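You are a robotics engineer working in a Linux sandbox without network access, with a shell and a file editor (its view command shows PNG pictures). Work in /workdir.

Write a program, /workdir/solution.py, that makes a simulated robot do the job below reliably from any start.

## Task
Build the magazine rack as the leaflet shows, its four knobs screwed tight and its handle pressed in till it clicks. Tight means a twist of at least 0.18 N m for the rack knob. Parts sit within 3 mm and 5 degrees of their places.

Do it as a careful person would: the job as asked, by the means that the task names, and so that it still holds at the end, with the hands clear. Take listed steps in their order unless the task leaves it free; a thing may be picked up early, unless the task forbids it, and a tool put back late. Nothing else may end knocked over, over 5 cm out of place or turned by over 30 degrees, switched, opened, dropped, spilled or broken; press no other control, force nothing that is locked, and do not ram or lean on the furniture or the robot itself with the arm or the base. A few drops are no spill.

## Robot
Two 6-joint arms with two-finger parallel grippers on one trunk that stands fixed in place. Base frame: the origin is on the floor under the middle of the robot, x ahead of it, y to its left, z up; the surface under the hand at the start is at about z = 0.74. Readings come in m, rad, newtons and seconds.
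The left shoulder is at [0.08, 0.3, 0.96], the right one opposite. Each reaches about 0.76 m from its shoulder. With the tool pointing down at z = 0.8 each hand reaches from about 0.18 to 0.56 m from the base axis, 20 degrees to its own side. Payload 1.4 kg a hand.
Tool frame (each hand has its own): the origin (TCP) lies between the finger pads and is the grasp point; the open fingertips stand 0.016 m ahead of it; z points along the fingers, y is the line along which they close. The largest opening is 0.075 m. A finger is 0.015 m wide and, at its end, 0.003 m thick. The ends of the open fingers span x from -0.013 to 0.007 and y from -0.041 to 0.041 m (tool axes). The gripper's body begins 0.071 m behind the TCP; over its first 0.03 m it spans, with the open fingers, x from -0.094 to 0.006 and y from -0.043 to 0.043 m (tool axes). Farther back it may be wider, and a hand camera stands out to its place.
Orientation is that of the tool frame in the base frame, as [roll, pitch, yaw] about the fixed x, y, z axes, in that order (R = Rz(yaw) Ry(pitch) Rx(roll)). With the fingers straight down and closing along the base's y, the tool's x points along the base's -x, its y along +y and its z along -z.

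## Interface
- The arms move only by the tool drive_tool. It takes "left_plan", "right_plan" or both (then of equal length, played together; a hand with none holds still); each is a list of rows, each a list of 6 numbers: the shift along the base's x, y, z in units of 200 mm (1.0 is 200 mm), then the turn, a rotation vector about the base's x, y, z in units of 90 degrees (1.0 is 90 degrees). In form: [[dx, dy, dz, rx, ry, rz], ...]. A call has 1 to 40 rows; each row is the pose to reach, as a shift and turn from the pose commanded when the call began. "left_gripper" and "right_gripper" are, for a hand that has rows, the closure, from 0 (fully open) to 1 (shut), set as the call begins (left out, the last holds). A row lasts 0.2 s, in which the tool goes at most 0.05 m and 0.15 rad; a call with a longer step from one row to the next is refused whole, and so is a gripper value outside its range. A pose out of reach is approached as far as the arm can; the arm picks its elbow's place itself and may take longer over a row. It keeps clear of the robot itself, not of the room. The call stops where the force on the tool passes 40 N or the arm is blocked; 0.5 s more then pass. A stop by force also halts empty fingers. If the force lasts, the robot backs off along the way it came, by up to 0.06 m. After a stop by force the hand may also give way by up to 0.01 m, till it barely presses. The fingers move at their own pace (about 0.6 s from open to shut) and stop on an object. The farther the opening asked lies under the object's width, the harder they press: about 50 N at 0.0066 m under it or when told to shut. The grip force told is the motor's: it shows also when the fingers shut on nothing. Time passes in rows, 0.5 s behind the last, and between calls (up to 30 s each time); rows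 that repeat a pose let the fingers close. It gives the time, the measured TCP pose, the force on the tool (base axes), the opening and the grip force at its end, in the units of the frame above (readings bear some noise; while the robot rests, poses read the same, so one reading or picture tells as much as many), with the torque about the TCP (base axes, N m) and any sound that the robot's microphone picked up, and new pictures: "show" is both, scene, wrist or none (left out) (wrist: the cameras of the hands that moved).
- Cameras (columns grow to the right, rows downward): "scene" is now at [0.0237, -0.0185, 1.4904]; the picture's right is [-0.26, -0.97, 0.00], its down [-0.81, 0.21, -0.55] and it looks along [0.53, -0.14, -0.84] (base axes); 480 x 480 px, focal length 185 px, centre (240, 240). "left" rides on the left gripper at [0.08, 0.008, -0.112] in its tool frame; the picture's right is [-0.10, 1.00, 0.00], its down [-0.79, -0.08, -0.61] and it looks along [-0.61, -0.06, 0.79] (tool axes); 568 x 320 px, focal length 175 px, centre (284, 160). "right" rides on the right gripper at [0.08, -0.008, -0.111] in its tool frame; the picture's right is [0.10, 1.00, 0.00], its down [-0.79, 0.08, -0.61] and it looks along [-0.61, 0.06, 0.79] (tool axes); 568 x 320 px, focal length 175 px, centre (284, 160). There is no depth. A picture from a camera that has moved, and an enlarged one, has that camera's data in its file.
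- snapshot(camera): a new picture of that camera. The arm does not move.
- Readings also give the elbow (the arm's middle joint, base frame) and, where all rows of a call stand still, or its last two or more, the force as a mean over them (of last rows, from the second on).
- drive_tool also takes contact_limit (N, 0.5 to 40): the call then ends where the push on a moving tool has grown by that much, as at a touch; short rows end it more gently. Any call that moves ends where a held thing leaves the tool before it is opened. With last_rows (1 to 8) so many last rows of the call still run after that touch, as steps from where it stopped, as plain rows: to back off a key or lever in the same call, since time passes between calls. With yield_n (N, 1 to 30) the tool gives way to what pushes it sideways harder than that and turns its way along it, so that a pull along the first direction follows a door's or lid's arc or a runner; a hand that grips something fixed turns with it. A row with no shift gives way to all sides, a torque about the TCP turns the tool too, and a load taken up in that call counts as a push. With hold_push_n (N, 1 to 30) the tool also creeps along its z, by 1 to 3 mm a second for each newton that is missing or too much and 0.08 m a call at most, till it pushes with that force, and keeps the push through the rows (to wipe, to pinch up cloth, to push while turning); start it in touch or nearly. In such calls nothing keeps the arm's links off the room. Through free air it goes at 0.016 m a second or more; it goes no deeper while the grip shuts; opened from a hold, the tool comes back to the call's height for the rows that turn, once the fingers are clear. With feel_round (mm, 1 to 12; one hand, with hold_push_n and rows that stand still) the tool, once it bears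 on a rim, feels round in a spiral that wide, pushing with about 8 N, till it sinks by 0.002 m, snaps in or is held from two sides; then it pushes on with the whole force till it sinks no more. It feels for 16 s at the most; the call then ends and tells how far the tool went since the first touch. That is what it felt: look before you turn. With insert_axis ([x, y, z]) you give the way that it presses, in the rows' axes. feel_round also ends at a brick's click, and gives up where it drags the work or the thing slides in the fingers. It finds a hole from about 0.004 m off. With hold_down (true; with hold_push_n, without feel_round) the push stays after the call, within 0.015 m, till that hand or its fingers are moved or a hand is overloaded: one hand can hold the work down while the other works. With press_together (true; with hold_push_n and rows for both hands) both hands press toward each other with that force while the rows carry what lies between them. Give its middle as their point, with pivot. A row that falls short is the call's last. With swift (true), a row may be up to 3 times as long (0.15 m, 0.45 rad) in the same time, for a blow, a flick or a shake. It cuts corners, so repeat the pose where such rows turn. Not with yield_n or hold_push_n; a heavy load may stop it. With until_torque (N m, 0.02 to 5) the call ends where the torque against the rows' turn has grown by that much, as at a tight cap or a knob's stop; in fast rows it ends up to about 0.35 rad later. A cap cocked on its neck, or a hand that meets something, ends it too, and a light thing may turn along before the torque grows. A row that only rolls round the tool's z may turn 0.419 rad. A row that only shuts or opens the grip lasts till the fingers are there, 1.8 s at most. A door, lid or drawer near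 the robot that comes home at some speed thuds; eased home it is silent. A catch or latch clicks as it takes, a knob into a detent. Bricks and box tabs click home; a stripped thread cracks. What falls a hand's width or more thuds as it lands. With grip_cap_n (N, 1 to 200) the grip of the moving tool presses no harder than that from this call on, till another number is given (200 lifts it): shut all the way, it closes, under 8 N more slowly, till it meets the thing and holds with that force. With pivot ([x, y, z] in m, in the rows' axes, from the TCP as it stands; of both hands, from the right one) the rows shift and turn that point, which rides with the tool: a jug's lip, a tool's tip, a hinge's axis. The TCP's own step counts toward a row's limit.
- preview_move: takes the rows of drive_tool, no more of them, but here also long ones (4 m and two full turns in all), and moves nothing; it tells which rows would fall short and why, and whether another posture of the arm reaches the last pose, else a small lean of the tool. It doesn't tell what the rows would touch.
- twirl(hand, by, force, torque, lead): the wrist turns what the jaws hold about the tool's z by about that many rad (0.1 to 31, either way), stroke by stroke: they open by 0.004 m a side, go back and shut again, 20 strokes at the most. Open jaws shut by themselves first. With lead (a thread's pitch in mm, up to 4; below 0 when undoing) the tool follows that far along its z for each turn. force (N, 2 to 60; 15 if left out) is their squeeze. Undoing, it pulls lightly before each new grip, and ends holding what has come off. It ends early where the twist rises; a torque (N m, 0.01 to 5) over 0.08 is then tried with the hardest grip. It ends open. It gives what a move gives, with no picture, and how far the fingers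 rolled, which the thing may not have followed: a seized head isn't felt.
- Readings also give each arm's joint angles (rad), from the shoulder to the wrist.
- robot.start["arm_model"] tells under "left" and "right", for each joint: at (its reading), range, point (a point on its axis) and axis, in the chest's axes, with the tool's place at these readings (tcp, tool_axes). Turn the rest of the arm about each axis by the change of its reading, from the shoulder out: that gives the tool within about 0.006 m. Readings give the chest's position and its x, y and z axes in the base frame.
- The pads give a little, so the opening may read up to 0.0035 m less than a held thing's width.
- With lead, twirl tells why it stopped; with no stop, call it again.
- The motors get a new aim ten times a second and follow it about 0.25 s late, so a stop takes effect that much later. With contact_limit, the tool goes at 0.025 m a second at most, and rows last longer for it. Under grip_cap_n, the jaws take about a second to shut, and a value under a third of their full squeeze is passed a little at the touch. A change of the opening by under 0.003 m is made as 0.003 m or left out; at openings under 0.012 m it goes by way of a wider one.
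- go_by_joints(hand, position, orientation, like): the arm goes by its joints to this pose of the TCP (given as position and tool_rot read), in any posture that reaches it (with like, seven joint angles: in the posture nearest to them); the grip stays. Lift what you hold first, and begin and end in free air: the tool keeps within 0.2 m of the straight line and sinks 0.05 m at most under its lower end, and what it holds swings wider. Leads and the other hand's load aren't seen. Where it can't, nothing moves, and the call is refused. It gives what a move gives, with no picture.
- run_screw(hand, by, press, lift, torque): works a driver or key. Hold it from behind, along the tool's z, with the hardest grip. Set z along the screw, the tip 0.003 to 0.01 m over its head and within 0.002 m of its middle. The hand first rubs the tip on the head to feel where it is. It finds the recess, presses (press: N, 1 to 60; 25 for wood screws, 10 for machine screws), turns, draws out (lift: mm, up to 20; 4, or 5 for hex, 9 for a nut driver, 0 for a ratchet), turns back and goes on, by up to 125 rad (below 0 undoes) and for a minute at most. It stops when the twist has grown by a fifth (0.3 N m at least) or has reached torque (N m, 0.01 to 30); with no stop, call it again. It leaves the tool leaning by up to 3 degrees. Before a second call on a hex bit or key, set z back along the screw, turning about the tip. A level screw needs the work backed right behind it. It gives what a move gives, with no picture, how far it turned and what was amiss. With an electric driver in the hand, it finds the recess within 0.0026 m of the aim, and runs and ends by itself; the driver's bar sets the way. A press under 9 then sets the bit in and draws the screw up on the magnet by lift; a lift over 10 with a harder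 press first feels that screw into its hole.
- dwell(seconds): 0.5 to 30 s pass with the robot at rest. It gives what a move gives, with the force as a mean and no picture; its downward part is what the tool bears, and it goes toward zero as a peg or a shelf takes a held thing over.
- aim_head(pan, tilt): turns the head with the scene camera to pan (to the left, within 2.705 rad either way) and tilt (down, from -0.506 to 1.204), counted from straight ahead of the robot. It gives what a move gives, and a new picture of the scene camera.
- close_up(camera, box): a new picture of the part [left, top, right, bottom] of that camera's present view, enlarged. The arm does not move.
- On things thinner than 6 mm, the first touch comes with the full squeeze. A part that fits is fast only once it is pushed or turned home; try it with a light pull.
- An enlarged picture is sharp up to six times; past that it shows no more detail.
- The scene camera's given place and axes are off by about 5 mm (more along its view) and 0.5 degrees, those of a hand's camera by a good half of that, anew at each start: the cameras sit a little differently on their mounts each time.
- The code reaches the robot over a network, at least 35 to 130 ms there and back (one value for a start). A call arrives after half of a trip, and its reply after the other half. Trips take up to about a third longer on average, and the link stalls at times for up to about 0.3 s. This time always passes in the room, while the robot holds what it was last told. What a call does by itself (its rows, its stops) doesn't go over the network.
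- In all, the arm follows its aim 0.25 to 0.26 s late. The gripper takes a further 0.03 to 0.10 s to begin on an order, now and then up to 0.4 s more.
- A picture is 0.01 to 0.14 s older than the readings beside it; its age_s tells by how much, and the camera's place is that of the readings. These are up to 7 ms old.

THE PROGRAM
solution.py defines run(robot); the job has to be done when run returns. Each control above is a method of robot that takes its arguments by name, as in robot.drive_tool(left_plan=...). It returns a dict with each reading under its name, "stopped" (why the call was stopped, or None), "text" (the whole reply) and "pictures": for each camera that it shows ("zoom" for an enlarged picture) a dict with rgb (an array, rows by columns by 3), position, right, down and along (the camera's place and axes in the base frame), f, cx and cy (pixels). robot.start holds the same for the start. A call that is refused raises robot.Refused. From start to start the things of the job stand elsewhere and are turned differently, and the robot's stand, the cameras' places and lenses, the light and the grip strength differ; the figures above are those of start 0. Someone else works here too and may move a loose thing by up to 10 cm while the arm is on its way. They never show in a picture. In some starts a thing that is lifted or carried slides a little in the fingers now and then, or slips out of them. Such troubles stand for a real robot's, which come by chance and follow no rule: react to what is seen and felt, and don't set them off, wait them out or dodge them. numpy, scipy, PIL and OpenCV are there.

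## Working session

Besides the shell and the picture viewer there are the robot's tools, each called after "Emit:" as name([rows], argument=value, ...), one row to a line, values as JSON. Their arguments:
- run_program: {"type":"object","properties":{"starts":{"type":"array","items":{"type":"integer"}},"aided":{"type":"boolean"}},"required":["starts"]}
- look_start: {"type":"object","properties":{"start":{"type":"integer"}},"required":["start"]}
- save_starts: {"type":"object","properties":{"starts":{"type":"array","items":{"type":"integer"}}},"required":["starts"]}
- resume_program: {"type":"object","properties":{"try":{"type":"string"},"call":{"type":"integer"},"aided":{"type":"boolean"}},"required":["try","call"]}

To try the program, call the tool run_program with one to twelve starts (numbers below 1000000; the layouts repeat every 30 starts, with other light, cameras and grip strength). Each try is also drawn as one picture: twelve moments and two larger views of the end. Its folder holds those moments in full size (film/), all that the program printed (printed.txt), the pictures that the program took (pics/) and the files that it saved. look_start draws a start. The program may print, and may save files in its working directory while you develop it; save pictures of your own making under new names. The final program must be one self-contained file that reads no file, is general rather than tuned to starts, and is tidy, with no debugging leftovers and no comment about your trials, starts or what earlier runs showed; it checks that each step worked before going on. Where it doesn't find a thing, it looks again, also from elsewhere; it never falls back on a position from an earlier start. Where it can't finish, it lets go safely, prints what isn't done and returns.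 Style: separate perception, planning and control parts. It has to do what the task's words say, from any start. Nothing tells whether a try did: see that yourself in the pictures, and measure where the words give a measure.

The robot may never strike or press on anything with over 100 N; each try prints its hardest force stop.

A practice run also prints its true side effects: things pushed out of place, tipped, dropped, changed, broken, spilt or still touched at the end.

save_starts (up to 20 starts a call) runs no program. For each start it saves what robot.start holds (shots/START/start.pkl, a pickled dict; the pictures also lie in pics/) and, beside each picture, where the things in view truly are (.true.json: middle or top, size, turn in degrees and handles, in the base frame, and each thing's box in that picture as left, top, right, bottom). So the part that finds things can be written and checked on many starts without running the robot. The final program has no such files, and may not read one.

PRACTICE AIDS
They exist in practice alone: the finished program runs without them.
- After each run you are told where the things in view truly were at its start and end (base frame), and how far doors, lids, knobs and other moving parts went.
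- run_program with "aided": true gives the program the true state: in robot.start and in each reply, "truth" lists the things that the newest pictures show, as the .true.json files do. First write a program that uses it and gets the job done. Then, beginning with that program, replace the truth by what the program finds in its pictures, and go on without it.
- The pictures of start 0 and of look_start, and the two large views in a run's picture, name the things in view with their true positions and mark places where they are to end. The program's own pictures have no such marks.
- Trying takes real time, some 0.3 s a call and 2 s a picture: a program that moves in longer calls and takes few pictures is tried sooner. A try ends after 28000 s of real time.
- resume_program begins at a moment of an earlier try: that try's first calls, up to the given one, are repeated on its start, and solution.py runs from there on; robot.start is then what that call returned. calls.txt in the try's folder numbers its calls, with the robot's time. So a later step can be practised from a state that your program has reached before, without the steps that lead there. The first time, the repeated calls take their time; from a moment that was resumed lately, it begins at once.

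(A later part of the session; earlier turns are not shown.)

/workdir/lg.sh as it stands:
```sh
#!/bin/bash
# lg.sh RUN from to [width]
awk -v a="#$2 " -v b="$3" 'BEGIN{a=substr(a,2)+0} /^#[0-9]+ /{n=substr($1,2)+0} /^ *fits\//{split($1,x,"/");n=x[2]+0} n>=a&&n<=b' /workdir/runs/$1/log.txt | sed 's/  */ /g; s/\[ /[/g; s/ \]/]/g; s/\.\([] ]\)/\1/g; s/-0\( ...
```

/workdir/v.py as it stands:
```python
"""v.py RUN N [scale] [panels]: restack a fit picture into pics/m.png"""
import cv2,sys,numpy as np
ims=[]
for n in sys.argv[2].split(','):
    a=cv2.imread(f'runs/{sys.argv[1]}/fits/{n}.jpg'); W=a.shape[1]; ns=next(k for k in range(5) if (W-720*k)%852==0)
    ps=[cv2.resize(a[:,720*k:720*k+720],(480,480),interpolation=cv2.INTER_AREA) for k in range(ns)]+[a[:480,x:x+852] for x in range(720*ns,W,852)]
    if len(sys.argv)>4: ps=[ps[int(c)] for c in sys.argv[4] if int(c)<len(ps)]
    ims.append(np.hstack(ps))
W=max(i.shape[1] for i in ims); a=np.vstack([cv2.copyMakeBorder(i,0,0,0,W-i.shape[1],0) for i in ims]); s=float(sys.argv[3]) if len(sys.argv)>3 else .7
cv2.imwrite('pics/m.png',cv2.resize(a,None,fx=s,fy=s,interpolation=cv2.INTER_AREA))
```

```bash
cd /workdir; cat src/p2_fit.py; ./py v.py 030_start134 23 1.0; grep -h -E "fits/(23|28|33|38) " runs/0{21,24,29,30}_*/log.txt | grep -E "^ *fits/[0-9]+ [0-9.]+s \[\([0-9]+, [0-9]+\)\] +(left|right) hand" | sed -E 's/.*\[\(([0-9]+), ([0-9]+)\)\].*/\1 \2/' | awk '{printf "%.2f\n",$1/$2}' | sort | tr '\n' ' '
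```

```text
# =============================================================================
# PERCEPTION
# =============================================================================

# Colours as log(R/G), log(B/G) and log(G), less those of the table top, scaled by their usual spread.
COLOUR_SCALE = np.array([1 / 0.05, 1 / 0.08, 1 / 0.4], np.float32)
COLOURS = COLOUR_SCALE * np.array([
    (0.00, 0.00, 0.0),  # GREEN
    (0.42, -0.02, -0.4),  # WALNUT
    (0.31, -0.12, 0.3),  # BEECH
    (0.31, -0.55, -0.1),  # BRASS
    (0.04, 0.22, -0.15),  # BLUE
    (0.15, 0.17, -0.6),  # BLACK
    (0.53, -0.12, -1.7),  # HOLE
    (0.15, 0.17, 0.5),  # WHITE
    (0.15, 0.17, 0.0),  # UNKNOWN
], np.float32)


def colour_features(rgb):
    logs = np.log(rgb + np.float32(6))
    return np.stack([logs[..., 0] - logs[..., 1], logs[..., 2] - logs[..., 1], logs[..., 1]], -1) * COLOUR_SCALE


def table_colour(rgb, usual=None):
    """The commonest green of a picture, or the usual one if it has hardly any."""
    features = colour_features(rgb[::4, ::4]).reshape(-1, 3)
    if usual is not None and (norm(features[:, :2] - usual[:2]) < 1.2).mean() < 0.05:
        return usual
    red, blue = (features[:, :2] / COLOUR_SCALE[:2]).T
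    greenness = np.minimum(-red, -blue)
    greens = features[greenness >= min(0.65 * np.percentile(greenness, 97), greenness.max())]
    return np.median(greens, 0)


def pick(image, pixels):
    """The image at an array (n, m, 2) of fractional pixels."""
    return cv2.remap(image, pixels.astype(np.float32), None, cv2.INTER_LINEAR, borderMode=cv2.BORDER_REPLICATE)


def camera_pose(picture):
    """Where the robot believes the camera of a picture to be."""
    u, _, vt = np.linalg.svd(np.array([picture["right"], picture["down"], picture["along"]]).T)
    pose = shift(*picture["position"])
    pose[:3, :3] = u @ vt
    return pose


class View:
    """A picture and the camera frame that took it."""

    def __init__(self, picture, camera, usual_balance=None):
        self.camera = camera
        self.rgb = cv2.GaussianBlur(np.asarray(picture["rgb"], np.float32), (0, 0), 0.7)
        self.reading, self.focal = camera_pose(picture), picture["f"]
        self.centre = np.array([picture["cx"], picture["cy"]]) - 0.5
        self.size = np.array(self.rgb.shape[1::-1])
        self.balance = table_colour(self.rgb, usual_balance)

    def features(self, rgb):
        return colour_features(rgb) - self.balance

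    def project(self, points):
        """Pixels and depths of points in the base frame."""
        local = apply(inverse(self.camera.pose), points)
        return local[..., :2] / np.maximum(local[..., 2:], 1e-3) * self.focal + self.centre, local[..., 2]

    def rays(self, pixels):
        """Base frame directions of unit depth through pixels."""
        return np.c_[(pixels - self.centre) / self.focal, np.ones(len(pixels))] @ self.camera.pose[:3, :3].T

    def shows(self, pixels, border=4):
        return ((pixels > border) & (pixels < self.size - 1 - border)).all(-1)

    def flow(self, points):
        """Pixels moved for each metre that points move: (n, 2, 3)."""
        pixels, depth = self.project(points)
        axes = self.camera.pose[:3, :3].T
        return (self.focal * axes[:2] - (pixels - self.centre)[:, :, None] * axes[2]) / depth[:, None, None]

    def cast(self, pixels, bodies):
        """The depth and material that the model puts at each pixel."""
        depth, material = np.full(len(pixels), np.inf), np.full(len(pixels), UNKNOWN)
        rays = np.c_[(pixels - self.centre) / self.focal, np.ones(len(pixels))]
        for body in bodies:
            seen_from = inverse(body.pose) @ self.camera.pose
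            eye, axes = seen_from[:3, 3], seen_from[:3, :3]
            for solid in body.shape.solids:
                corners = (solid.corners - eye) @ axes
                flat = corners[:, :2] / np.maximum(corners[:, 2:], 1e-6)
                near = np.flatnonzero(((rays[:, :2] >= flat.min(0)) & (rays[:, :2] <= flat.max(0))).all(1)
                                      | (corners[:, 2].min() < 0 < corners[:, 2].max()))
                if len(near):
                    hit = solid.depths(eye, rays[near] @ axes.T)
                    first = hit < depth[near]
                    depth[near[first]], material[near[first]] = hit[first], solid.material
        return depth, material


class Outline:
    """Points along the edges that some bodies should show in a view, with the colour step across each."""

    SPACING = 5.0

    def __init__(self, view, bodies, scenery):
        self.view, self.bodies = view, bodies
        rows = [np.zeros((0, 8))]
        for number, body in enumerate(bodies):
            pose = body.pose
            eye = apply(inverse(pose), view.camera.place)
            for solid in body.shape.solids:
                local, steps = solid.outline(eye)
                inward = unit(solid.middle - local) * 1e-4
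                (pixels, ahead, inside), depth = view.project(apply(pose, [local, local + steps, local + inward]))
                length = norm(ahead - pixels) * (view.shows(pixels) & (depth[0] > 0.03))
                spacing = np.clip(length.sum() / 24, self.SPACING / 2.5, 2 * self.SPACING)
                chosen = np.diff(np.r_[0, np.cumsum(length) // spacing]) > 0
                normal = unit(ahead - pixels)[:, ::-1] * (1, -1)
                normal *= np.sign(((pixels - inside) * normal).sum(1))[:, None]
                rows.append(np.c_[local, normal, depth[0], np.tile((number, solid.material), (len(local), 1))][chosen])
        rows = np.vstack(rows)
        self.local, self.normal, self.owner = rows[:, :3], rows[:, 3:5], rows[:, 6].astype(int)
        depth, own = rows[:, 5], rows[:, 7].astype(int)
        pixels = view.project(self.points())[0]
        found, material = view.cast(np.vstack([pixels - self.normal, pixels + 2.5 * self.normal]), scenery)
        (inner_depth, outer_depth), (inner, outer) = np.split(found, 2), np.split(material, 2)
        slack = 3 * MM + 8 * depth / view.focal
        keep = (inner == own) & (outer != own) & (np.minimum(inner_depth, outer_depth) > depth - slack)
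        self.local, self.normal, self.owner = self.local[keep], self.normal[keep], self.owner[keep]
        self.inner, self.outer = own[keep], outer[keep]
        self.errors = np.full(len(self.owner), np.inf)

    @property
    def matched(self):
        return self.errors < 1.5

    def points(self):
        points = np.zeros_like(self.local)
        for number, body in enumerate(self.bodies):
            points[self.owner == number] = apply(body.pose, self.local[self.owner == number])
        return points

    def motion(self, freedoms):
        """Pixels of the points, and their motion (n, 2, k) for each free parameter."""
        points = self.points()
        flow, columns = self.view.flow(points), []
        for frame, spread in freedoms.items():
            sign = np.array([int(body.rides_on(frame)) - self.view.camera.rides_on(frame) for body in self.bodies])
            axes = frame.pose[:3, :3]
            twist = np.concatenate([flow @ axes, np.cross((points - frame.place)[:, None], flow) @ axes], 2)
            columns.append(twist @ spread * sign[self.owner, None, None])
        return self.view.project(points)[0], np.concatenate(columns, 2)

    def contrast(self, inside, outside, chosen=slice(None)):
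        """Colour steps (trials, n, 3) as a share of the expected ones; before an unknown ground any step counts."""
        own = COLOURS[self.inner[chosen]]
        step = own - COLOURS[self.outer[chosen]]
        known = np.einsum("tnc,nc->tn", inside - outside, step / (step ** 2).sum(1, keepdims=True))
        return np.where(self.outer[chosen] == UNKNOWN, (norm(outside - own) - norm(inside - own)) / 3, known)

    def agreement(self, features, pixels, reach, chosen):
        """How well each trial set of pixels (trials, n, 2) lies on the expected edges."""
        offset = self.normal[chosen] * reach
        shares = self.contrast(pick(features, pixels - offset), pick(features, pixels + offset), chosen)
        return np.clip(shares, -0.3, 0.8).sum(1)

    def search(self, pixels, reach):
        """The distance along each normal to the picture's edge, and whether there is one."""
        ticks = np.arange(-2 * np.ceil(reach) - 7, 2 * np.ceil(reach) + 8) / 2
        rgb = pick(self.view.rgb, pixels[:, None] + self.normal[:, None] * ticks[:, None])
        features = self.view.features(rgb).transpose(1, 0, 2)
        hue_error = norm(features[:-8, :, :2] - COLOURS[self.inner, :2])
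        plausible = hue_error < np.select([self.inner == HOLE, self.inner == BRASS], [11.0, 7.0], 3.5)
        score = (self.contrast(features[:-8], features[8:]) * plausible).T
        ticks, rows = ticks[4:-4], np.arange(len(pixels))
        slope = norm(rgb[:, 2:-6] - rgb[:, 6:-2])
        best = (np.minimum(score, 1.2) * np.sqrt(slope) * np.exp(-0.3 * (ticks / reach) ** 2)).argmax(1)
        peak = (slope * (abs(np.arange(len(ticks)) - best[:, None]) <= 2)).argmax(1).clip(1, len(ticks) - 2)
        before, at, after = (slope[rows, peak + k] for k in (-1, 0, 1))
        offset = ticks[peak] + 0.25 * np.clip((before - after) / np.minimum(before - 2 * at + after, -1e-6), -2, 2)
        return offset, (score[rows, best] > 0.3) & (at > 3) & (abs(offset) <= reach)


def freedom(shifts=0.0, turns=0.0):
    """How far a frame may be off, as standard deviations along and about its own axes."""
    spread = np.diag(np.r_[np.broadcast_to(shifts, 3), np.broadcast_to(turns, 3)])
    return spread[:, spread.any(0)]


def carried_over(spread, pose):
    """The spread of a frame, as that of another which has the given pose in it."""
    axes = pose[:3, :3].T
    return np.vstack([axes @ (spread[:3] + np.cross(spread[3:].T, pose[:3, 3]).T), axes @ spread[3:]])


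def sliding(body, shifts, turns):
    """The freedom of a body to slide and spin on a level surface."""
    return carried_over(freedom((shifts, shifts, 0), (0, 0, turns)), shift(*-body.place) @ body.pose)


class Fit:
    """Moves the free frames, each within its spread, till the outlines of the bodies lie on the pictures' edges."""

    EDGE_NOISE = 1.0

    def __init__(self, views, bodies, scenery, freedoms):
        self.views, self.bodies, self.scenery, self.freedoms = views, bodies, scenery, freedoms
        self.origins = {frame: frame.local for frame in freedoms}
        ends = np.cumsum([spread.shape[1] for spread in freedoms.values()])
        self.slots = {frame: slice(end - freedoms[frame].shape[1], end) for frame, end in zip(freedoms, ends)}
        self.values, self.covariance = np.zeros(ends[-1]), np.eye(ends[-1])
        self.random = np.random.default_rng(0)
        self._trace()
        for frame in freedoms:
            self._seek(frame)
        for reaches in ((5, 4), (3, 2.5, 2, 2)):
            self._trace()
            for reach in reaches:
                self._refine(reach)

    def _trace(self):
        outlines = [Outline(view, self.bodies, self.scenery) for view in self.views]
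        self.outlines = [outline for outline in outlines if len(outline.owner)]

    def _set(self, values):
        self.values = values
        for frame, spread in self.freedoms.items():
            frame.local = self.origins[frame] @ from_twist(spread @ values[self.slots[frame]])

    def _seek(self, frame):
        """Random search for one frame, from blurred pictures to sharp ones."""
        later = list(self.freedoms)[list(self.freedoms).index(frame) + 1:]
        parts = []
        for outline in self.outlines:
            pixels, motion = outline.motion({frame: self.freedoms[frame]})
            chosen = np.flatnonzero(motion.any((1, 2)))
            if len(chosen) > 5 and not any(outline.view.camera.rides_on(other) for other in later):
                chosen = chosen[::len(chosen) // 200 + 1]
                parts.append((outline, chosen, pixels[chosen], motion[chosen], outline.view.features(outline.view.rgb)))
        count = self.freedoms[frame].shape[1]
        mean, scatter = np.zeros(count), 1.3 * np.eye(count)
        for _ in range(9 if parts else 0):
            trials = mean + self.random.normal(size=(400, count)) @ scatter.T
            scores, widest = -0.5 * (trials ** 2).sum(1), 0
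            for outline, chosen, pixels, motion, features in parts:
                spread = np.sqrt(((motion @ scatter) ** 2).sum((1, 2)).mean() / 2)
                blur, widest = np.clip(0.4 * spread, 1, 8), max(widest, spread)
                moved = pixels + (motion @ trials.T).transpose(2, 0, 1)
                scores += outline.agreement(cv2.GaussianBlur(features, (0, 0), blur), moved, 1 + blur, chosen)
            best = trials[np.argsort(-scores)[:30]]
            mean = best[:15].mean(0)
            scatter = np.linalg.cholesky((best - mean).T @ (best - mean) / len(best) + 0.05 * scatter @ scatter.T)
            if widest < 2.5:
                break
        values = self.values.copy()
        values[self.slots[frame]] = mean
        self._set(values)

    def _refine(self, reach):
        """One robust least squares step toward the edges within reach."""
        slopes, offsets = [np.zeros((0, len(self.values)))], [np.zeros(0)]
        for outline in self.outlines:
            pixels, motion = outline.motion(self.freedoms)
            offset, found = outline.search(pixels, reach)
            outline.errors = np.where(found, abs(offset), np.inf)
            slopes.append(np.einsum("nc,nck->nk", outline.normal, motion)[found])
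            offsets.append(offset[found])
        slopes, offsets, step = np.vstack(slopes), np.concatenate(offsets), np.zeros(len(self.values))
        for scale in (reach, reach / 2, reach / 3, reach / 4):
            weighted = slopes.T / (1 + ((offsets - slopes @ step) / scale) ** 2) / self.EDGE_NOISE ** 2
            self.covariance = np.linalg.inv(weighted @ slopes + np.eye(len(step)))
            step = self.covariance @ (weighted @ offsets - self.values)
        self._set(self.values + step)

    def undo(self):
        self._set(np.zeros_like(self.values))

    def result(self, frame):
        """The twist by which a frame was moved, and its covariance."""
        spread, slot = self.freedoms[frame], self.slots[frame]
        return spread @ self.values[slot], spread @ self.covariance[slot, slot] @ spread.T

    def counts(self, bodies=None, view=None):
        """How many outline points were found in the pictures, and how many were expected."""
        numbers = [k for k, body in enumerate(self.bodies) if bodies is None or body in bodies]
        marks = [o.matched[np.isin(o.owner, numbers)] for o in self.outlines if view in (None, o.view)]
        return sum(int(m.sum()) for m in marks), sum(len(m) for m in marks)

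    def share(self, bodies=None, view=None):
        found, expected = self.counts(bodies, view)
        return found / max(expected, 12)

    def firmness(self, body):
        """The share of a body's outline that was found, counting the edges across whichever of its axes fares worst."""
        found, expected = np.full(3, 1.0), np.full(3, 2.0)
        for outline in self.outlines:
            normals = unit(np.einsum("nc,nck->nk", outline.normal, outline.view.flow(outline.points())))
            across = (normals @ body.pose[:3, :3]) ** 2 * (outline.owner == self.bodies.index(body))[:, None]
            found, expected = found + across[outline.matched].sum(0), expected + across.sum(0)
        return (found / expected).min()

    def confirms(self, body, share):
        return self.share([b for b in self.bodies if b.rides_on(body)]) >= share and self.firmness(body) >= 0.6 * share

    def score(self):
        """For comparing fits to the same pictures: each outline point counts for or against, by how well it lies."""
        return sum((np.exp(-outline.errors ** 2 / 2) - 0.4).sum() for outline in self.outlines)

    def misses(self, bodies):
        """Whether some bodies ought to show and do not."""
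        found, expected = self.counts(bodies)
        return found < 0.25 * expected - 3


0.49 0.73 0.74 0.77 0.78 0.78 0.78 0.79 0.79 0.80 0.80 0.80 0.83 0.84 0.84 0.85 0.85 0.85 0.86 0.86 0.86 0.86 0.86 0.87 0.87 0.88 0.88 0.88 0.88 0.88 0.88 0.88 0.88 0.88 0.88 0.89 0.89 0.89 0.89 0.89 0.89 0.90 0.90 0.90 0.90 0.90 0.90 0.90 0.91 0.91 0.91 0.91 0.91 0.91 0.91 0.91 0.91 0.92 0.92 0.92 0.93 0.93 0.93 0.93 0.93 0.93 0.94 0.94 0.94 0.94 0.94 0.94 0.94 0.95 0.95 0.95 0.95 0.96 0.96 0.96 0.96 0.97 
```

View /workdir/pics/m.png

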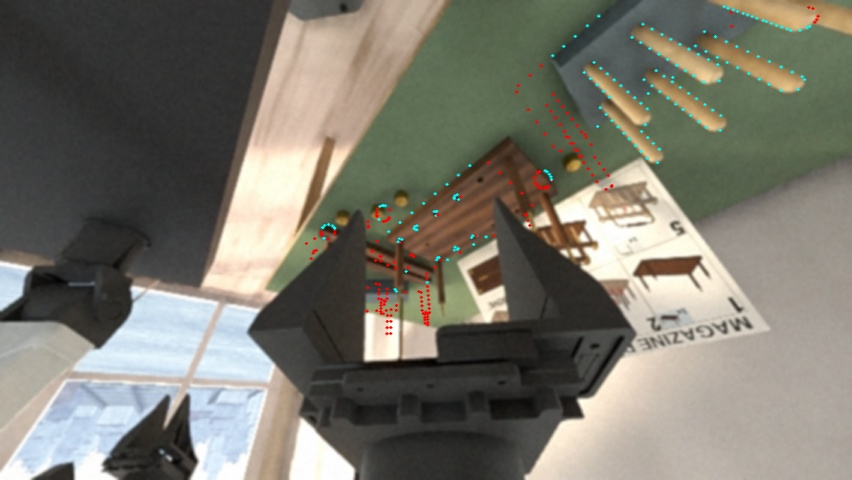

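```bash
cd /workdir; for s in 120 122 127 130; do echo "-- $s"; cut -c1-130 runs/030_start$s/printed.txt | sed 's/Trouble while trying to//'; done; ./lg.sh 030_start120 758 772 190; cat dev.py | head -60
```

```text
-- 120
inject rail 417
inject knob 529
inject knob 604
#767  screw a knob tight: the right hand was stopped: stopped in row 3 (right hand): the force on the tool 
#779  screw a knob tight: the right hand was stopped: stopped in row 3 (right hand): the force on the tool 
#791  screw a knob tight: the right hand was stopped: stopped in row 3 (right hand): the force on the tool 
#806  screw a knob tight: the right hand was stopped: stopped in row 3 (right hand): the force on the tool 
#819  screw a knob tight: the right hand was stopped: stopped in row 3 (right hand): the force on the tool 
#831  screw a knob tight: the right hand was stopped: stopped in row 3 (right hand): the force on the tool 
#834 Not done: screw a knob tight
#834 Not done: press in the handle
#834 Not done: check the rack
-- 122
#40  place the base: the knob slipped out of the fingers.
#128  place the base: the knob slipped out of the fingers.
#177  place the base: the knob slipped out of the fingers.
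#572  screw a knob tight: the knob slipped out of the fingers.
inject knob 625
#924  screw a knob tight: the knob does not go in.
#1072  screw a knob tight: the knob does not go in.
#1199  screw a knob tight: the knob does not go in.
#1340  screw a knob tight: the knob does not go in.
#1522  screw a knob tight: the knob does not go in.
#1686  screw a knob tight: the knob does not go in.
#1702 Not done: screw a knob tight (3 times)
#1702 Not done: press in the handle
#1702 Not done: check the rack
-- 127
inject rail 438
#517  screw a knob tight: the knob slipped out of the fingers.
inject knob 576
#788  screw a knob tight: the knob does not go in.
inject knob 830
#994  screw a knob tight: the right hand was stopped: stopped in row 3 (right hand): the force on the tool 
#1008  screw a knob tight: the right hand was stopped: stopped in row 3 (right hand): the force on the tool
#1020  screw a knob tight: the right hand was stopped: stopped in row 3 (right hand): the force on the tool
#1033  screw a knob tight: the right hand was stopped: stopped in row 3 (right hand): the force on the tool
#1046  screw a knob tight: the right hand was stopped: stopped in row 3 (right hand): the force on the tool
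#1059  screw a knob tight: the right hand was stopped: stopped in row 3 (right hand): the force on the tool
#1061 Not done: screw a knob tight
#1061 Not done: press in the handle
#1061 Not done: check the rack
-- 130
inject rail 432
inject knob 541
inject knob 626
#674  screw a knob tight: the fingers missed the knob.
#703  screw a knob tight: the fingers missed the knob.
#763  screw a knob tight: the knob does not lie in the fingers as it should.
#807  screw a knob tight: the knob does not lie in the fingers as it should.
#1061  screw a knob tight: the knob does not go in.
#1158  screw a knob tight: the knob does not lie in the fingers as it should.
#1373  screw a knob tight: the knob does not go in.
#1437  screw a knob tight: the right hand was stopped: stopped in row 2 (right hand): the force on the tool
#1452  screw a knob tight: the right hand was stopped: stopped in row 3 (right hand): the force on the tool
#1466  screw a knob tight: the right hand was stopped: stopped in row 2 (right hand): the force on the tool
#1481  screw a knob tight: the right hand was stopped: stopped in row 2 (right hand): the force on the tool
#1497  screw a knob tight: the right hand was stopped: stopped in row 3 (right hand): the force on the tool
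#1513  screw a knob tight: the right hand was stopped: stopped in row 2 (right hand): the force on the tool
#1516 Not done: screw a knob tight
#1516 Not done: press in the handle
#1516 Not done: check the rack
#758 1004s L 4r [-0.1 0.1 40.1 0 0 0] p[400.6 84.3 962.7] F[-2.7 2.4 -1.2] T[-0.02, -0.01, -0.02] w41.7 g0 
== checkpoint screw a knob tight call 758 t=1004
#759 1014s L 24r [-196.9 414.2 76.5 -10.7 -21.9 158.6] p[202.4 498.5 1039.8] F[-1.3 -1.9 -2.4] T[-0.01, -0.01, -0.04] w41.7 g0 
#760 1015s {right_gripper: 0.5} R 1r [0 0 0 0 0 0] p[502.8 -343.9 1022.4] F[4.4 -2.2 1.9] T[0.06, 0.02, 0.06] w37.1 g0 
#761 1020s R 19r [-72.9 175.7 -220.3 11.2 57.2 -62.3] p[430.2 -168.8 804.3] F[-0.7 0.5 2.1] T[0.06, 0.04, 0.03] w37.1 g0 
 fits/763 0.2s [(271, 290), (180, 235)] right hand[-0.9 0.3 -1.6 0.2 0 -0.1](0, 0) knob[0.3 -0.2 0 0 0 0](23, 24)~0.79
#764 1022s R 4r [-0.2 1.6 -35 0.6 -0.2 -0.4] p[429.3 -167.2 779.7] F[1.3 -6.4 17.4] T[-0.32, -0.09, 0.05] w36.7 g0 
 fits/766 0.3s [(270, 290), (157, 190)] right hand[-1.4 -0.4 -2.9 0 -0.3 0.2](0, 0) knob[-0.9 0.3 0 0 0 0](20, 22)~0.71
#767 1024s R 3r [-0.6 2.7 -18 -0.6 -0.4 0.8] p[428.4 -166.3 780.5] F[1.2 -3.8 13.4] T[-0.24, -0.06, 0.03] w36.7 g0 STOP row 3 (right hand): the force on the tool passed its limit at 41 N (th
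!! Trouble while trying to screw a knob tight: the right hand was stopped: stopped in row 3 (right hand): the force on the tool passed its limit at 41 N (the readings are from after the stop
#768 1025s R 5r [0.3 0 50 0 0 0] p[423.9 -166.1 821.3] F[-0.6 -0.4 -2.1] T[0.02, 0.01, -0.01] w37.1 g0 
#769 1032s R 24r [-211.4 -341.5 214.3 -38.9 -5.8 -57.9] p[213.7 -506.9 1038.1] F[-1.4 0.1 2] T[0.05, -0.03, 0.03] w37.1 g0 
#770 1033s R 1r [0 0 0 0 0 0] p[213.7 -506.9 1038] F[-0.6 -1.1 2] T[0.03, 0.01, -0.01] w37.1 g0 
 fits/772 0.2s [(147, 171), (386, 421)] base[0.2 0 0 0 0 0](300, 341)~0.77 handle stand[-0.4 0.2 0 0 0 0](195, 213)~0.79 spindle tray[0 0 0 0 0 0](29, 29)~0.85 knob[-0.4 -1 0 0 0 0](9, 9)~0.
import glob, pickle, sys, time, os
import numpy as np
np.set_printoptions(suppress=True,precision=4,linewidth=170)
for _f in sorted(glob.glob('/workdir/src/p*.py')): exec(compile(open(_f).read(),_f,'exec'))
def overlay(fit,scale=2):
    ims=[]
    for v in fit.views:
        im=cv2.resize(v.rgb.clip(0,255).astype(np.uint8),None,fx=scale,fy=scale,interpolation=cv2.INTER_CUBIC)
        for o in fit.outlines:
            if o.view is v:
                for p,m in zip(v.project(o.points())[0],o.matched):
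                    cv2.circle(im,tuple(int(x) for x in (((p+.5)*scale-.5)*16).round()),16,(0,255,255) if m else (255,0,0),-1,cv2.LINE_AA,4)
        ims.append(im)
    return ims
def show(ims,out='pics/m1.png',cols=2,scale=1.):
    from mont import mont; from PIL import Image
    mont([Image.fromarray(i) for i in ims],out,cols,scale)
def tw(x): return np.r_[x[:3]*1000,np.degrees(x[3:])].round(2)
import json
_ROBOT=None
def LOAD(path):
    class U(pickle.Unpickler):
        def persistent_load(s,k): return globals()[k]
    return U(open(path,'rb')).load()
def PIC(f):
    j=json.load(open(f[:-4]+'.json')); j['rgb']=cv2.imread(f)[...,::-1]; return j
class Refused(Exception): pass
```

```bash
cd /workdir; ./py v.py 030_start120 766 1.0; grep -n "HAND_BLOCKS" -A8 src/p1_model.py | head -80; grep -n "def finger_shape" -A25 src/p1_model.py; ls runs/030_start120/film | head -20
```

```text
328:HAND_BLOCKS = np.array([[(-94, -43, -101), (6, 43, -66)], [(-94, -33, -200), (-10, 33, -101)],
329-                        [(70, -24, -140), (106, 24, -102)], [(-10, -14, -145), (70, 14, -112)]]) * MM
330-
331-
332-def hand_shape(side):
333-    """What a hand hides from the cameras, without the fingers."""
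334-    camera = np.array([90, 8 * side, -122]) * MM
335:    return Shape([block(*corners, UNKNOWN) for corners in (*HAND_BLOCKS[:2], (camera - 13 * MM, camera + 13 * MM))]
336-                 + [rod((-0.015, 0, -0.125), camera, 5 * MM, UNKNOWN, 6)])
337-
338-
339-def finger_shape(side):
340-    cuts = [[(x, side * y, z) for x in (far, FINGER_EDGE) for y in (0, thick)] for z, far, thick in FINGER_CUTS]
341-    return Shape(Solid(a + b, BLACK) for a, b in zip(cuts, cuts[1:]))
342-
343-
339:def finger_shape(side):
340-    cuts = [[(x, side * y, z) for x in (far, FINGER_EDGE) for y in (0, thick)] for z, far, thick in FINGER_CUTS]
341-    return Shape(Solid(a + b, BLACK) for a, b in zip(cuts, cuts[1:]))
342-
343-
344-def tool_pose(place, heading, tilt):
345-    """The tool leaning from straight down toward a heading; its camera is on the side it comes from."""
346-    return shift(*place) @ turn(z=heading) @ turn(y=np.pi - tilt)
347-
348-
349-class Kinematics:
350-    """One arm: yaw, shoulder, elbow, wrist pitch, wrist yaw and roll."""
351-
352-    OFFSET, UPPER, FORE, CROOK, LINK = 0.020, 0.264, 0.2522, 0.240, 0.074
353-    WRIST = np.array([-0.042, 0.0, -0.1668])
354-    LOW = np.array([-2.5, -1.536, 0.35, -1.536, -1.536, -2.059])
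355-    HIGH = np.array([2.5, 2.059, 3.054, 1.536, 1.536, 2.059])
356-
357-    def __init__(self, foot):
358-        self.foot = np.asarray(foot, float)
359-
360-    def heading_to(self, place):
361-        return np.arctan2(place[1] - self.foot[1], place[0] - self.foot[0])
362-
363-    def joints(self, pose):
364-        """The joint angles for a tool pose, whatever their limits; the arm is straight where it falls short."""
00_0s.png
01_30s.png
02_68s.png
03_129s.png
04_182s.png
05_264s.png
06_370s.png
07_512s.png
08_672s.png
09_830s.png
10_982s.png
11_1157s.png
```

View /workdir/pics/m.png

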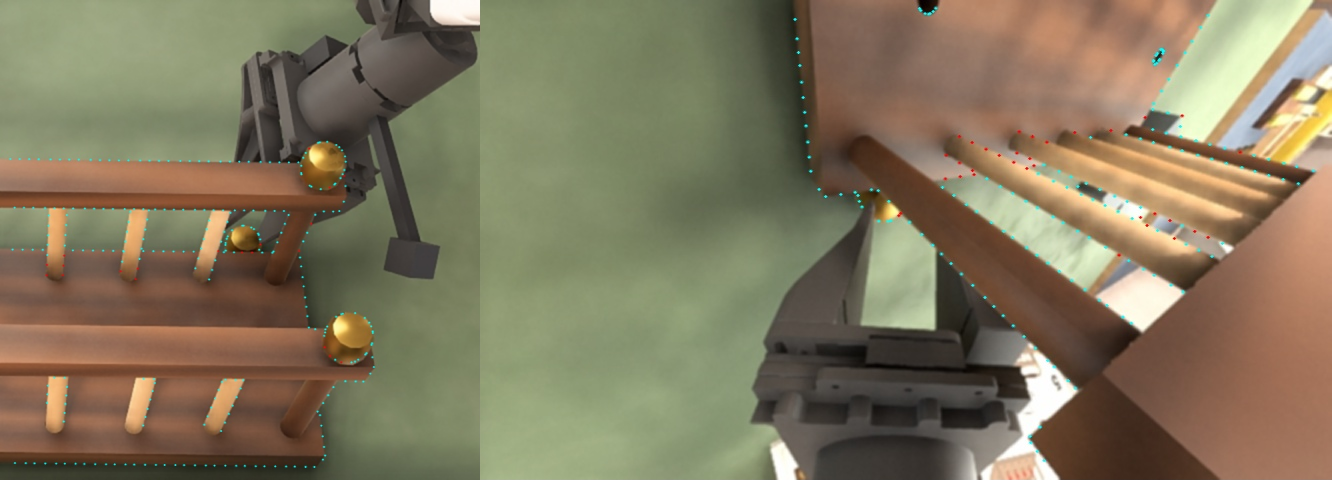

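```bash
cd /workdir; sed -n 95,330p src/p1_model.py
```

```text
def lean_of(pose):
    return np.arccos(np.clip(pose[2, 2], -1, 1))


def wrap(angle, period=2 * np.pi):
    return (angle + period / 2) % period - period / 2


def norm(vectors):
    return np.linalg.norm(vectors, axis=-1)


def unit(vectors):
    return vectors / np.maximum(norm(vectors), 1e-12)[..., None]


def span(twists):
    """The length of a move, a turn counting as the way of a point 0.28 m from its axis."""
    return np.maximum(norm(twists[..., :3]), 0.28 * norm(twists[..., 3:]))


def first_choice(options):
    """The rest of the option whose first item, its merit, is greatest."""
    return max(options, key=lambda option: option[0])[1:]


def box_distance(points, low, high):
    beyond = np.maximum(low - points, points - high)
    return norm(np.maximum(beyond, 0)) + np.minimum(beyond.max(-1), 0)


def distance_beside(points, pose, size):
    """How far points lie outside the footprint of a thing; below zero they are over it."""
    half = np.array(size[:2]) / 2
    return box_distance(apply(inverse(pose), points)[..., :2], -half, half)


class Solid:
    """A convex piece of one material."""

    def __init__(self, corners, material):
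        self.corners = np.asarray(corners, float)
        self.material = material
        hull = ConvexHull(self.corners)
        faces = hull.equations
        self.planes = np.unique(faces.round(7) + 0.0, axis=0)
        points, steps, owners, sides = [], [], [], []
        for i, neighbours in enumerate(hull.neighbors):
            for k, j in enumerate(neighbours):
                if j > i and faces[i, :3] @ faces[j, :3] < 0.9999:
                    a, b = self.corners[np.delete(hull.simplices[i], k)]
                    count = int(np.ceil(norm(b - a) / (1.5 * MM)))
                    points.append(a + np.outer(np.arange(count) + 0.5, b - a) / count)
                    steps.append(np.tile((b - a) / count, (count, 1)))
                    owners.append(np.full(count, len(sides)))
                    sides.append([faces[i], faces[j]])
        self.edge_points, self.edge_steps = np.vstack(points), np.vstack(steps)
        self.edge_owners, self.edge_sides = np.concatenate(owners), np.array(sides)
        self.middle = self.corners.mean(0)

    def outline(self, eye):
        """Points on the silhouette seen from the eye, and the steps between them."""
        facing = self.edge_sides @ np.r_[eye, 1] > 0
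        chosen = (facing[:, 0] != facing[:, 1])[self.edge_owners]
        return self.edge_points[chosen], self.edge_steps[chosen]

    def depths(self, eye, rays):
        """How far along each ray the solid begins; infinite where it is missed."""
        slope = rays @ self.planes[:, :3].T + 1e-12
        crossing = -(self.planes @ np.r_[eye, 1]) / slope
        near = np.where(slope < 0, crossing, -np.inf).max(1)
        far = np.where(slope > 0, crossing, np.inf).min(1)
        return np.where((near < far) & (near > 0), near, np.inf)


GREEN, WALNUT, BEECH, BRASS, BLUE, BLACK, HOLE, WHITE, UNKNOWN = range(9)


def block(low, high, material):
    return Solid(list(itertools.product(*zip(low, high))), material)


def lathe(profile, material, pose=np.eye(4), facets=20):
    """A body of revolution about z from (height, radius) pairs."""
    angles = np.arange(facets) * 2 * np.pi / facets
    return Solid(apply(pose, [(r * np.cos(a), r * np.sin(a), z) for z, r in profile for a in angles]), material)


def rod(start, end, radius, material, facets=20):
    along = np.subtract(end, start)
    axis = unit(np.cross(UP, along)) * np.arccos(unit(along)[2])
    return lathe([(0, radius), (norm(along), radius)], material, shift(*start) @ turn(*axis), facets)


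def hole(x, y, z, radius):
    return rod((x, y, z - 0.05 * MM), (x, y, z + 0.05 * MM), radius, HOLE)


def slab(size, material, foot=0.0):
    return block((-size[0] / 2, -size[1] / 2, foot), (size[0] / 2, size[1] / 2, size[2]), material)


def beads_along(start, end, radius):
    """Spheres (x, y, z, radius) that stand for a rod when paths are checked."""
    count = int(norm(np.subtract(end, start)) / (10 * MM)) + 2
    return np.c_[np.linspace(start, end, count), np.full(count, radius)]


def beads_over(size):
    """Spheres that stand for the top of a slab."""
    radius = 10 * MM
    xs, ys = (np.linspace(radius - s / 2, s / 2 - radius, int(s / (15 * MM)) + 1) for s in size[:2])
    return np.array([(x, y, size[2] - radius - MM, radius + MM) for x in xs for y in ys])


class Shape:
    """Solids for the cameras, beads for path checks, and the footprint on the table."""

    def __init__(self, solids, beads=(), size=None):
        self.solids = list(solids)
        self.beads = np.vstack([np.zeros((0, 4)), *beads])
        self.size = size
        self.corners = np.vstack([solid.corners for solid in self.solids])


class Body:
    """A frame, with or without a shape, that may ride on another."""

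    def __init__(self, name, shape=None, pose=np.eye(4), parent=None):
        self.name, self.shape, self.local, self.parent = name, shape, pose, parent

    @property
    def pose(self):
        return self.local if self.parent is None else self.parent.pose @ self.local

    @property
    def place(self):
        return self.pose[:3, 3]

    @property
    def middle(self):
        return apply(self.pose, UP * self.shape.size[2] / 2)

    @property
    def root(self):
        return self if self.parent is None else self.parent.root

    def put(self, pose, parent=None):
        self.local = pose if parent is None else inverse(parent.pose) @ pose
        self.parent = parent

    def rides_on(self, other):
        return self is other or (self.parent is not None and self.parent.rides_on(other))

    def beads(self, pose=None):
        beads = self.shape.beads
        return np.c_[apply(self.pose if pose is None else pose, beads[:, :3]), beads[:, 3]]


# ---- The kit. Each part has its origin under its middle and x along its length.

BASE_SIZE = (0.310, 0.156, 0.0233)
RAIL_SIZE = (0.304, 0.024, 0.020)
TRAY_SIZE = (0.194, 0.110, 0.032)
STAND_SIZE = (0.260, 0.060, 0.046)
KNOB_SIZE = (0.026, 0.026, 0.022)
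ROW_Y, POST_X, LEG_X = 0.058, 0.135, 0.110
POST_TOP, RAIL_TOP, STUD_TOP, POST_WIDTH = 0.137, 0.157, 0.166, 0.016
THREAD_PITCH = 1 * MM
SPINDLE_LENGTH, SPINDLE_WIDTH = 0.140, 0.012
GRIP_HEIGHT, GRIP_LENGTH, GRIP_WIDTH = 0.220, 0.110, 0.022
POSTS = [(x, y) for x in (-POST_X, POST_X) for y in (-ROW_Y, ROW_Y)]
SPINDLE_HOLES = [(x, y) for y in (-ROW_Y, ROW_Y) for x in (-0.081, -0.027, 0.027, 0.081)]
TRAY_HOLES = [(x, y) for x in (-0.072, -0.024, 0.024, 0.072) for y in (-0.030, 0.030)]
HOLE_FLOOR, TRAY_FLOOR, STAND_FLOOR = 0.008, 0.007, 0.006


def base_shape():
    top = BASE_SIZE[2]
    solids, beads = [slab(BASE_SIZE, WALNUT, 1 * MM)], [beads_over(BASE_SIZE)]
    solids += [hole(x, y, top, 6.0 * MM) for x, y in SPINDLE_HOLES]
    solids += [hole(x, 0, top, 5.0 * MM) for x in (-LEG_X, LEG_X)]
    for x, y in POSTS:
        stud = [(POST_TOP, 3 * MM), (STUD_TOP - 3 * MM, 3 * MM), (STUD_TOP, 1.5 * MM)]
        solids += [rod((x, y, top), (x, y, POST_TOP), POST_WIDTH / 2, WALNUT), lathe(stud, BRASS, shift(x, y), 12)]
        beads += [beads_along((x, y, top), (x, y, POST_TOP - 4 * MM), POST_WIDTH / 2),
                  beads_along((x, y, POST_TOP), (x, y, STUD_TOP - 3 * MM), 3 * MM)]
    return Shape(solids, beads, BASE_SIZE)


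def handle_shape():
    radius, bend, half_grip = 5 * MM, 0.030, GRIP_LENGTH / 2
    ends = (-half_grip, 0, GRIP_HEIGHT), (half_grip, 0, GRIP_HEIGHT)
    solids, beads = [rod(*ends, GRIP_WIDTH / 2, WALNUT)], [beads_along(*ends, GRIP_WIDTH / 2)]
    for side in (-1, 1):
        arc = [(side * (LEG_X - bend + bend * np.cos(a)), 0, GRIP_HEIGHT - bend + bend * np.sin(a))
               for a in np.linspace(0, np.pi / 2, 5)]
        line = [(side * LEG_X, 0, 0), *arc, (side * half_grip, 0, GRIP_HEIGHT)]
        solids += [rod(a, b, radius, BRASS, 16) for a, b in zip(line, line[1:])]
        line[0] = (side * LEG_X, 0, radius)
        beads += [beads_along(a, b, radius) for a, b in zip(line, line[1:])]
    return Shape(solids, beads, (2 * (LEG_X + radius), GRIP_WIDTH, GRIP_HEIGHT + GRIP_WIDTH / 2))


BASE = base_shape()
HANDLE = handle_shape()
RAIL = Shape([slab(RAIL_SIZE, WALNUT)] + [hole(x, 0, 0, 6.0 * MM) for x, _ in SPINDLE_HOLES[:4]]
             + [hole(x, 0, z, 3.4 * MM) for x in (-POST_X, POST_X) for z in (0, RAIL_SIZE[2])],
             [beads_over(RAIL_SIZE)], RAIL_SIZE)
TRAY = Shape([slab(TRAY_SIZE, BLUE)], [beads_over(TRAY_SIZE)], TRAY_SIZE)
STAND = Shape([slab(STAND_SIZE, BLUE)], [beads_over(STAND_SIZE)], STAND_SIZE)
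SPINDLE = Shape([lathe(np.array([(0, 4), (3.5, 6), (136.5, 6), (140, 4)]) * MM, BEECH)],
                [beads_along((0, 0, 6 * MM), (0, 0, SPINDLE_LENGTH - 6 * MM), 6 * MM)],
                (SPINDLE_WIDTH, SPINDLE_WIDTH, SPINDLE_LENGTH))
KNOB = Shape([lathe(np.array([(0, 11.4), (4, 12.4), (9, 13), (15, 12.6), (19, 11.3), (22, 9.2)]) * MM, BRASS),
              hole(0, 0, 0, 3 * MM)], [[(0, 0, 10 * MM, 14 * MM)]], KNOB_SIZE)

# Where the parts go, in the base's frame. With its x to the robot's left, the far row comes first.
SEATS = {SPINDLE: [shift(x, y, HOLE_FLOOR) for x, y in SPINDLE_HOLES],
         RAIL: [shift(0, y, POST_TOP) for y in (-ROW_Y, ROW_Y)],
         KNOB: [shift(x, y, RAIL_TOP) for x, y in POSTS],
         HANDLE: [shift(z=HOLE_FLOOR)]}

# ---- The hand, in its tool frame.

MAX_OPENING = 0.075
FINGERTIP = 0.016
# Cuts through a finger: z, the x of its far edge and its thickness; the near edge is straight.
FINGER_CUTS = np.array([(16, -4.8, 2.8), (3, -16.4, 5.2), (-10.5, -25.1, 7.6), (-51, -48.5, 24.6), (-80, -66, 26)]) * MM
FINGER_EDGE = 6.4 * MM
# The housing, the wrist, the camera and the camera's bracket, by opposite corners.
HAND_BLOCKS = np.array([[(-94, -43, -101), (6, 43, -66)], [(-94, -33, -200), (-10, 33, -101)],
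                        [(70, -24, -140), (106, 24, -102)], [(-10, -14, -145), (70, 14, -112)]]) * MM
```

```bash
cd /workdir; sed -n 400,506p src/p1_model.py
```

```text
    LIMBS = [((0, 0, -0.04), (0, 0, 0.30), 0.04),
             ((-0.055, 0, 0), (-0.005, 0, 0.27), 0.036),
             ((0, 0, -0.04), (0, 0, 0.11), 0.045)]

    def __init__(self, side, foot):
        self.side = side
        self.kinematics = Kinematics(foot)
        self.tool = Body(side + " hand", hand_shape(np.sign(foot[1])))
        self.camera = Body(side, parent=self.tool)
        self.fingers = [Body("finger", finger_shape(sign), parent=self.tool) for sign in (-1, 1)]
        self.limbs = [Body("limb", Shape([rod(start, end, radius, UNKNOWN, 8)])) for start, end, radius in self.LIMBS]
        self.outward = np.sign(foot[1])
        self.opening = MAX_OPENING
        self.load = None
        self.source = None  # where the load was taken from
        self.tried = []  # the poses at which it has failed to take a part since it last took one
        self.misreading = np.zeros(6)

    def margin(self, pose):
        return self.kinematics.margin(self.kinematics.joints(pose) + self.misreading)

    def set(self, pose, opening):
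        self.tool.local, self.opening = pose, opening
        for finger, sign in zip(self.fingers, (-1, 1)):
            finger.local = shift(y=sign * opening / 2)
        for limb, frame in zip(self.limbs, self.kinematics.links(self.kinematics.joints(pose))):
            limb.local = frame

    def bodies(self):
        return [self.tool] + self.fingers + self.limbs

    def beads(self):
        """The arm as an obstacle to the other one."""
        line = [limb.place for limb in self.limbs] + list(apply(self.tool.pose, [Kinematics.WRIST, (-0.02, 0, -0.03)]))
        return np.vstack([beads_along(a, b, 0.055)[::3] for a, b in zip(line, line[1:])]
                         + [np.r_[self.camera.place, 0.035]])


# The front edge of the plate that the arms stand on, and the head's pole.
TRUNK_BEADS = np.vstack([beads_along((0.14, -0.42, 0.875), (0.14, 0.42, 0.875), 0.025),
                         beads_along((0, 0, 0.9), (0, 0, 1.5), 0.04)[::2]])


class World:
    """What is known of the room. A body that has not been found is listed as missing."""

    def __init__(self, hands):
        self.hands = hands
        self.table, self.leaflet = Body("table"), Body("leaflet")
        self.base, self.tray, self.stand = Body("base", BASE), Body("spindle tray", TRAY), Body("handle stand", STAND)
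        self.spindles = [Body("spindle", SPINDLE, shift(x, y, TRAY_FLOOR), self.tray) for x, y in TRAY_HOLES]
        self.rails = [Body("rail", RAIL) for _ in range(2)]
        self.knobs = [Body("knob", KNOB) for _ in POSTS]
        self.handle = Body("handle", HANDLE, shift(z=STAND_FLOOR), self.stand)
        self.holders = [self.base, self.stand, self.tray]
        self.kit = [*self.holders, self.handle, *self.rails, *self.spindles, *self.knobs]
        self.missing = [body for body in [self.table, self.leaflet, *self.kit] if body.parent is None]

    def known(self, body):
        return not any(body.rides_on(lost) for lost in self.missing)

    def things(self, on=None):
        """The known parts and holders, or those of them that ride on one frame."""
        return [body for body in self.kit if self.known(body) and (on is None or body.rides_on(on))]

    def wanted(self):
        """The missing things that are parts of the rack or hold some."""
        roots = [part.root for part in self.kit if part not in (self.tray, self.stand)]
        return [body for body in self.kit if body in self.missing and body in roots]

    def seated(self, shape, seat):
        """The part that has been put on a seat of the base, or None."""
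        middle = Body("seat", shape, seat, self.base).middle
        parts = [part for part in self.things(self.base) if part.shape is shape]
        return next((part for part in parts if norm(part.middle - middle) < 8 * MM), None)

    def waiting(self, shape):
        """The known parts of a kind that are not yet on a seat."""
        seated = [self.seated(shape, seat) for seat in SEATS[shape]]
        return [part for part in self.things() if part.shape is shape and part not in seated]

    def free_seats(self, shape):
        return [seat for seat in SEATS[shape] if self.seated(shape, seat) is None]

    def partner(self, hand):
        return next(other for other in self.hands.values() if other is not hand)

    def inset(self, points):
        """How far points stay from the table's edge."""
        return -distance_beside(points, self.table.pose, self.table.shape.size)

    def lose(self, body):
        body.put(body.pose)
        self.missing.append(body)

    def scenery(self):
        fixed = [body for body in (self.table, self.leaflet) if self.known(body)]
        return self.things() + fixed + [body for hand in self.hands.values() for body in hand.bodies()]

    def obstacles(self, hand=None, but=()):
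        """Beads of all that a hand has to keep clear of."""
        bodies = [b for b in self.things() if b not in but and not (hand and b.rides_on(hand.tool))]
        bodies += [self.leaflet] * self.known(self.leaflet)
        bodies += [self.partner(hand)] if hand else []
        return np.vstack([TRUNK_BEADS] + [body.beads() for body in bodies])
```

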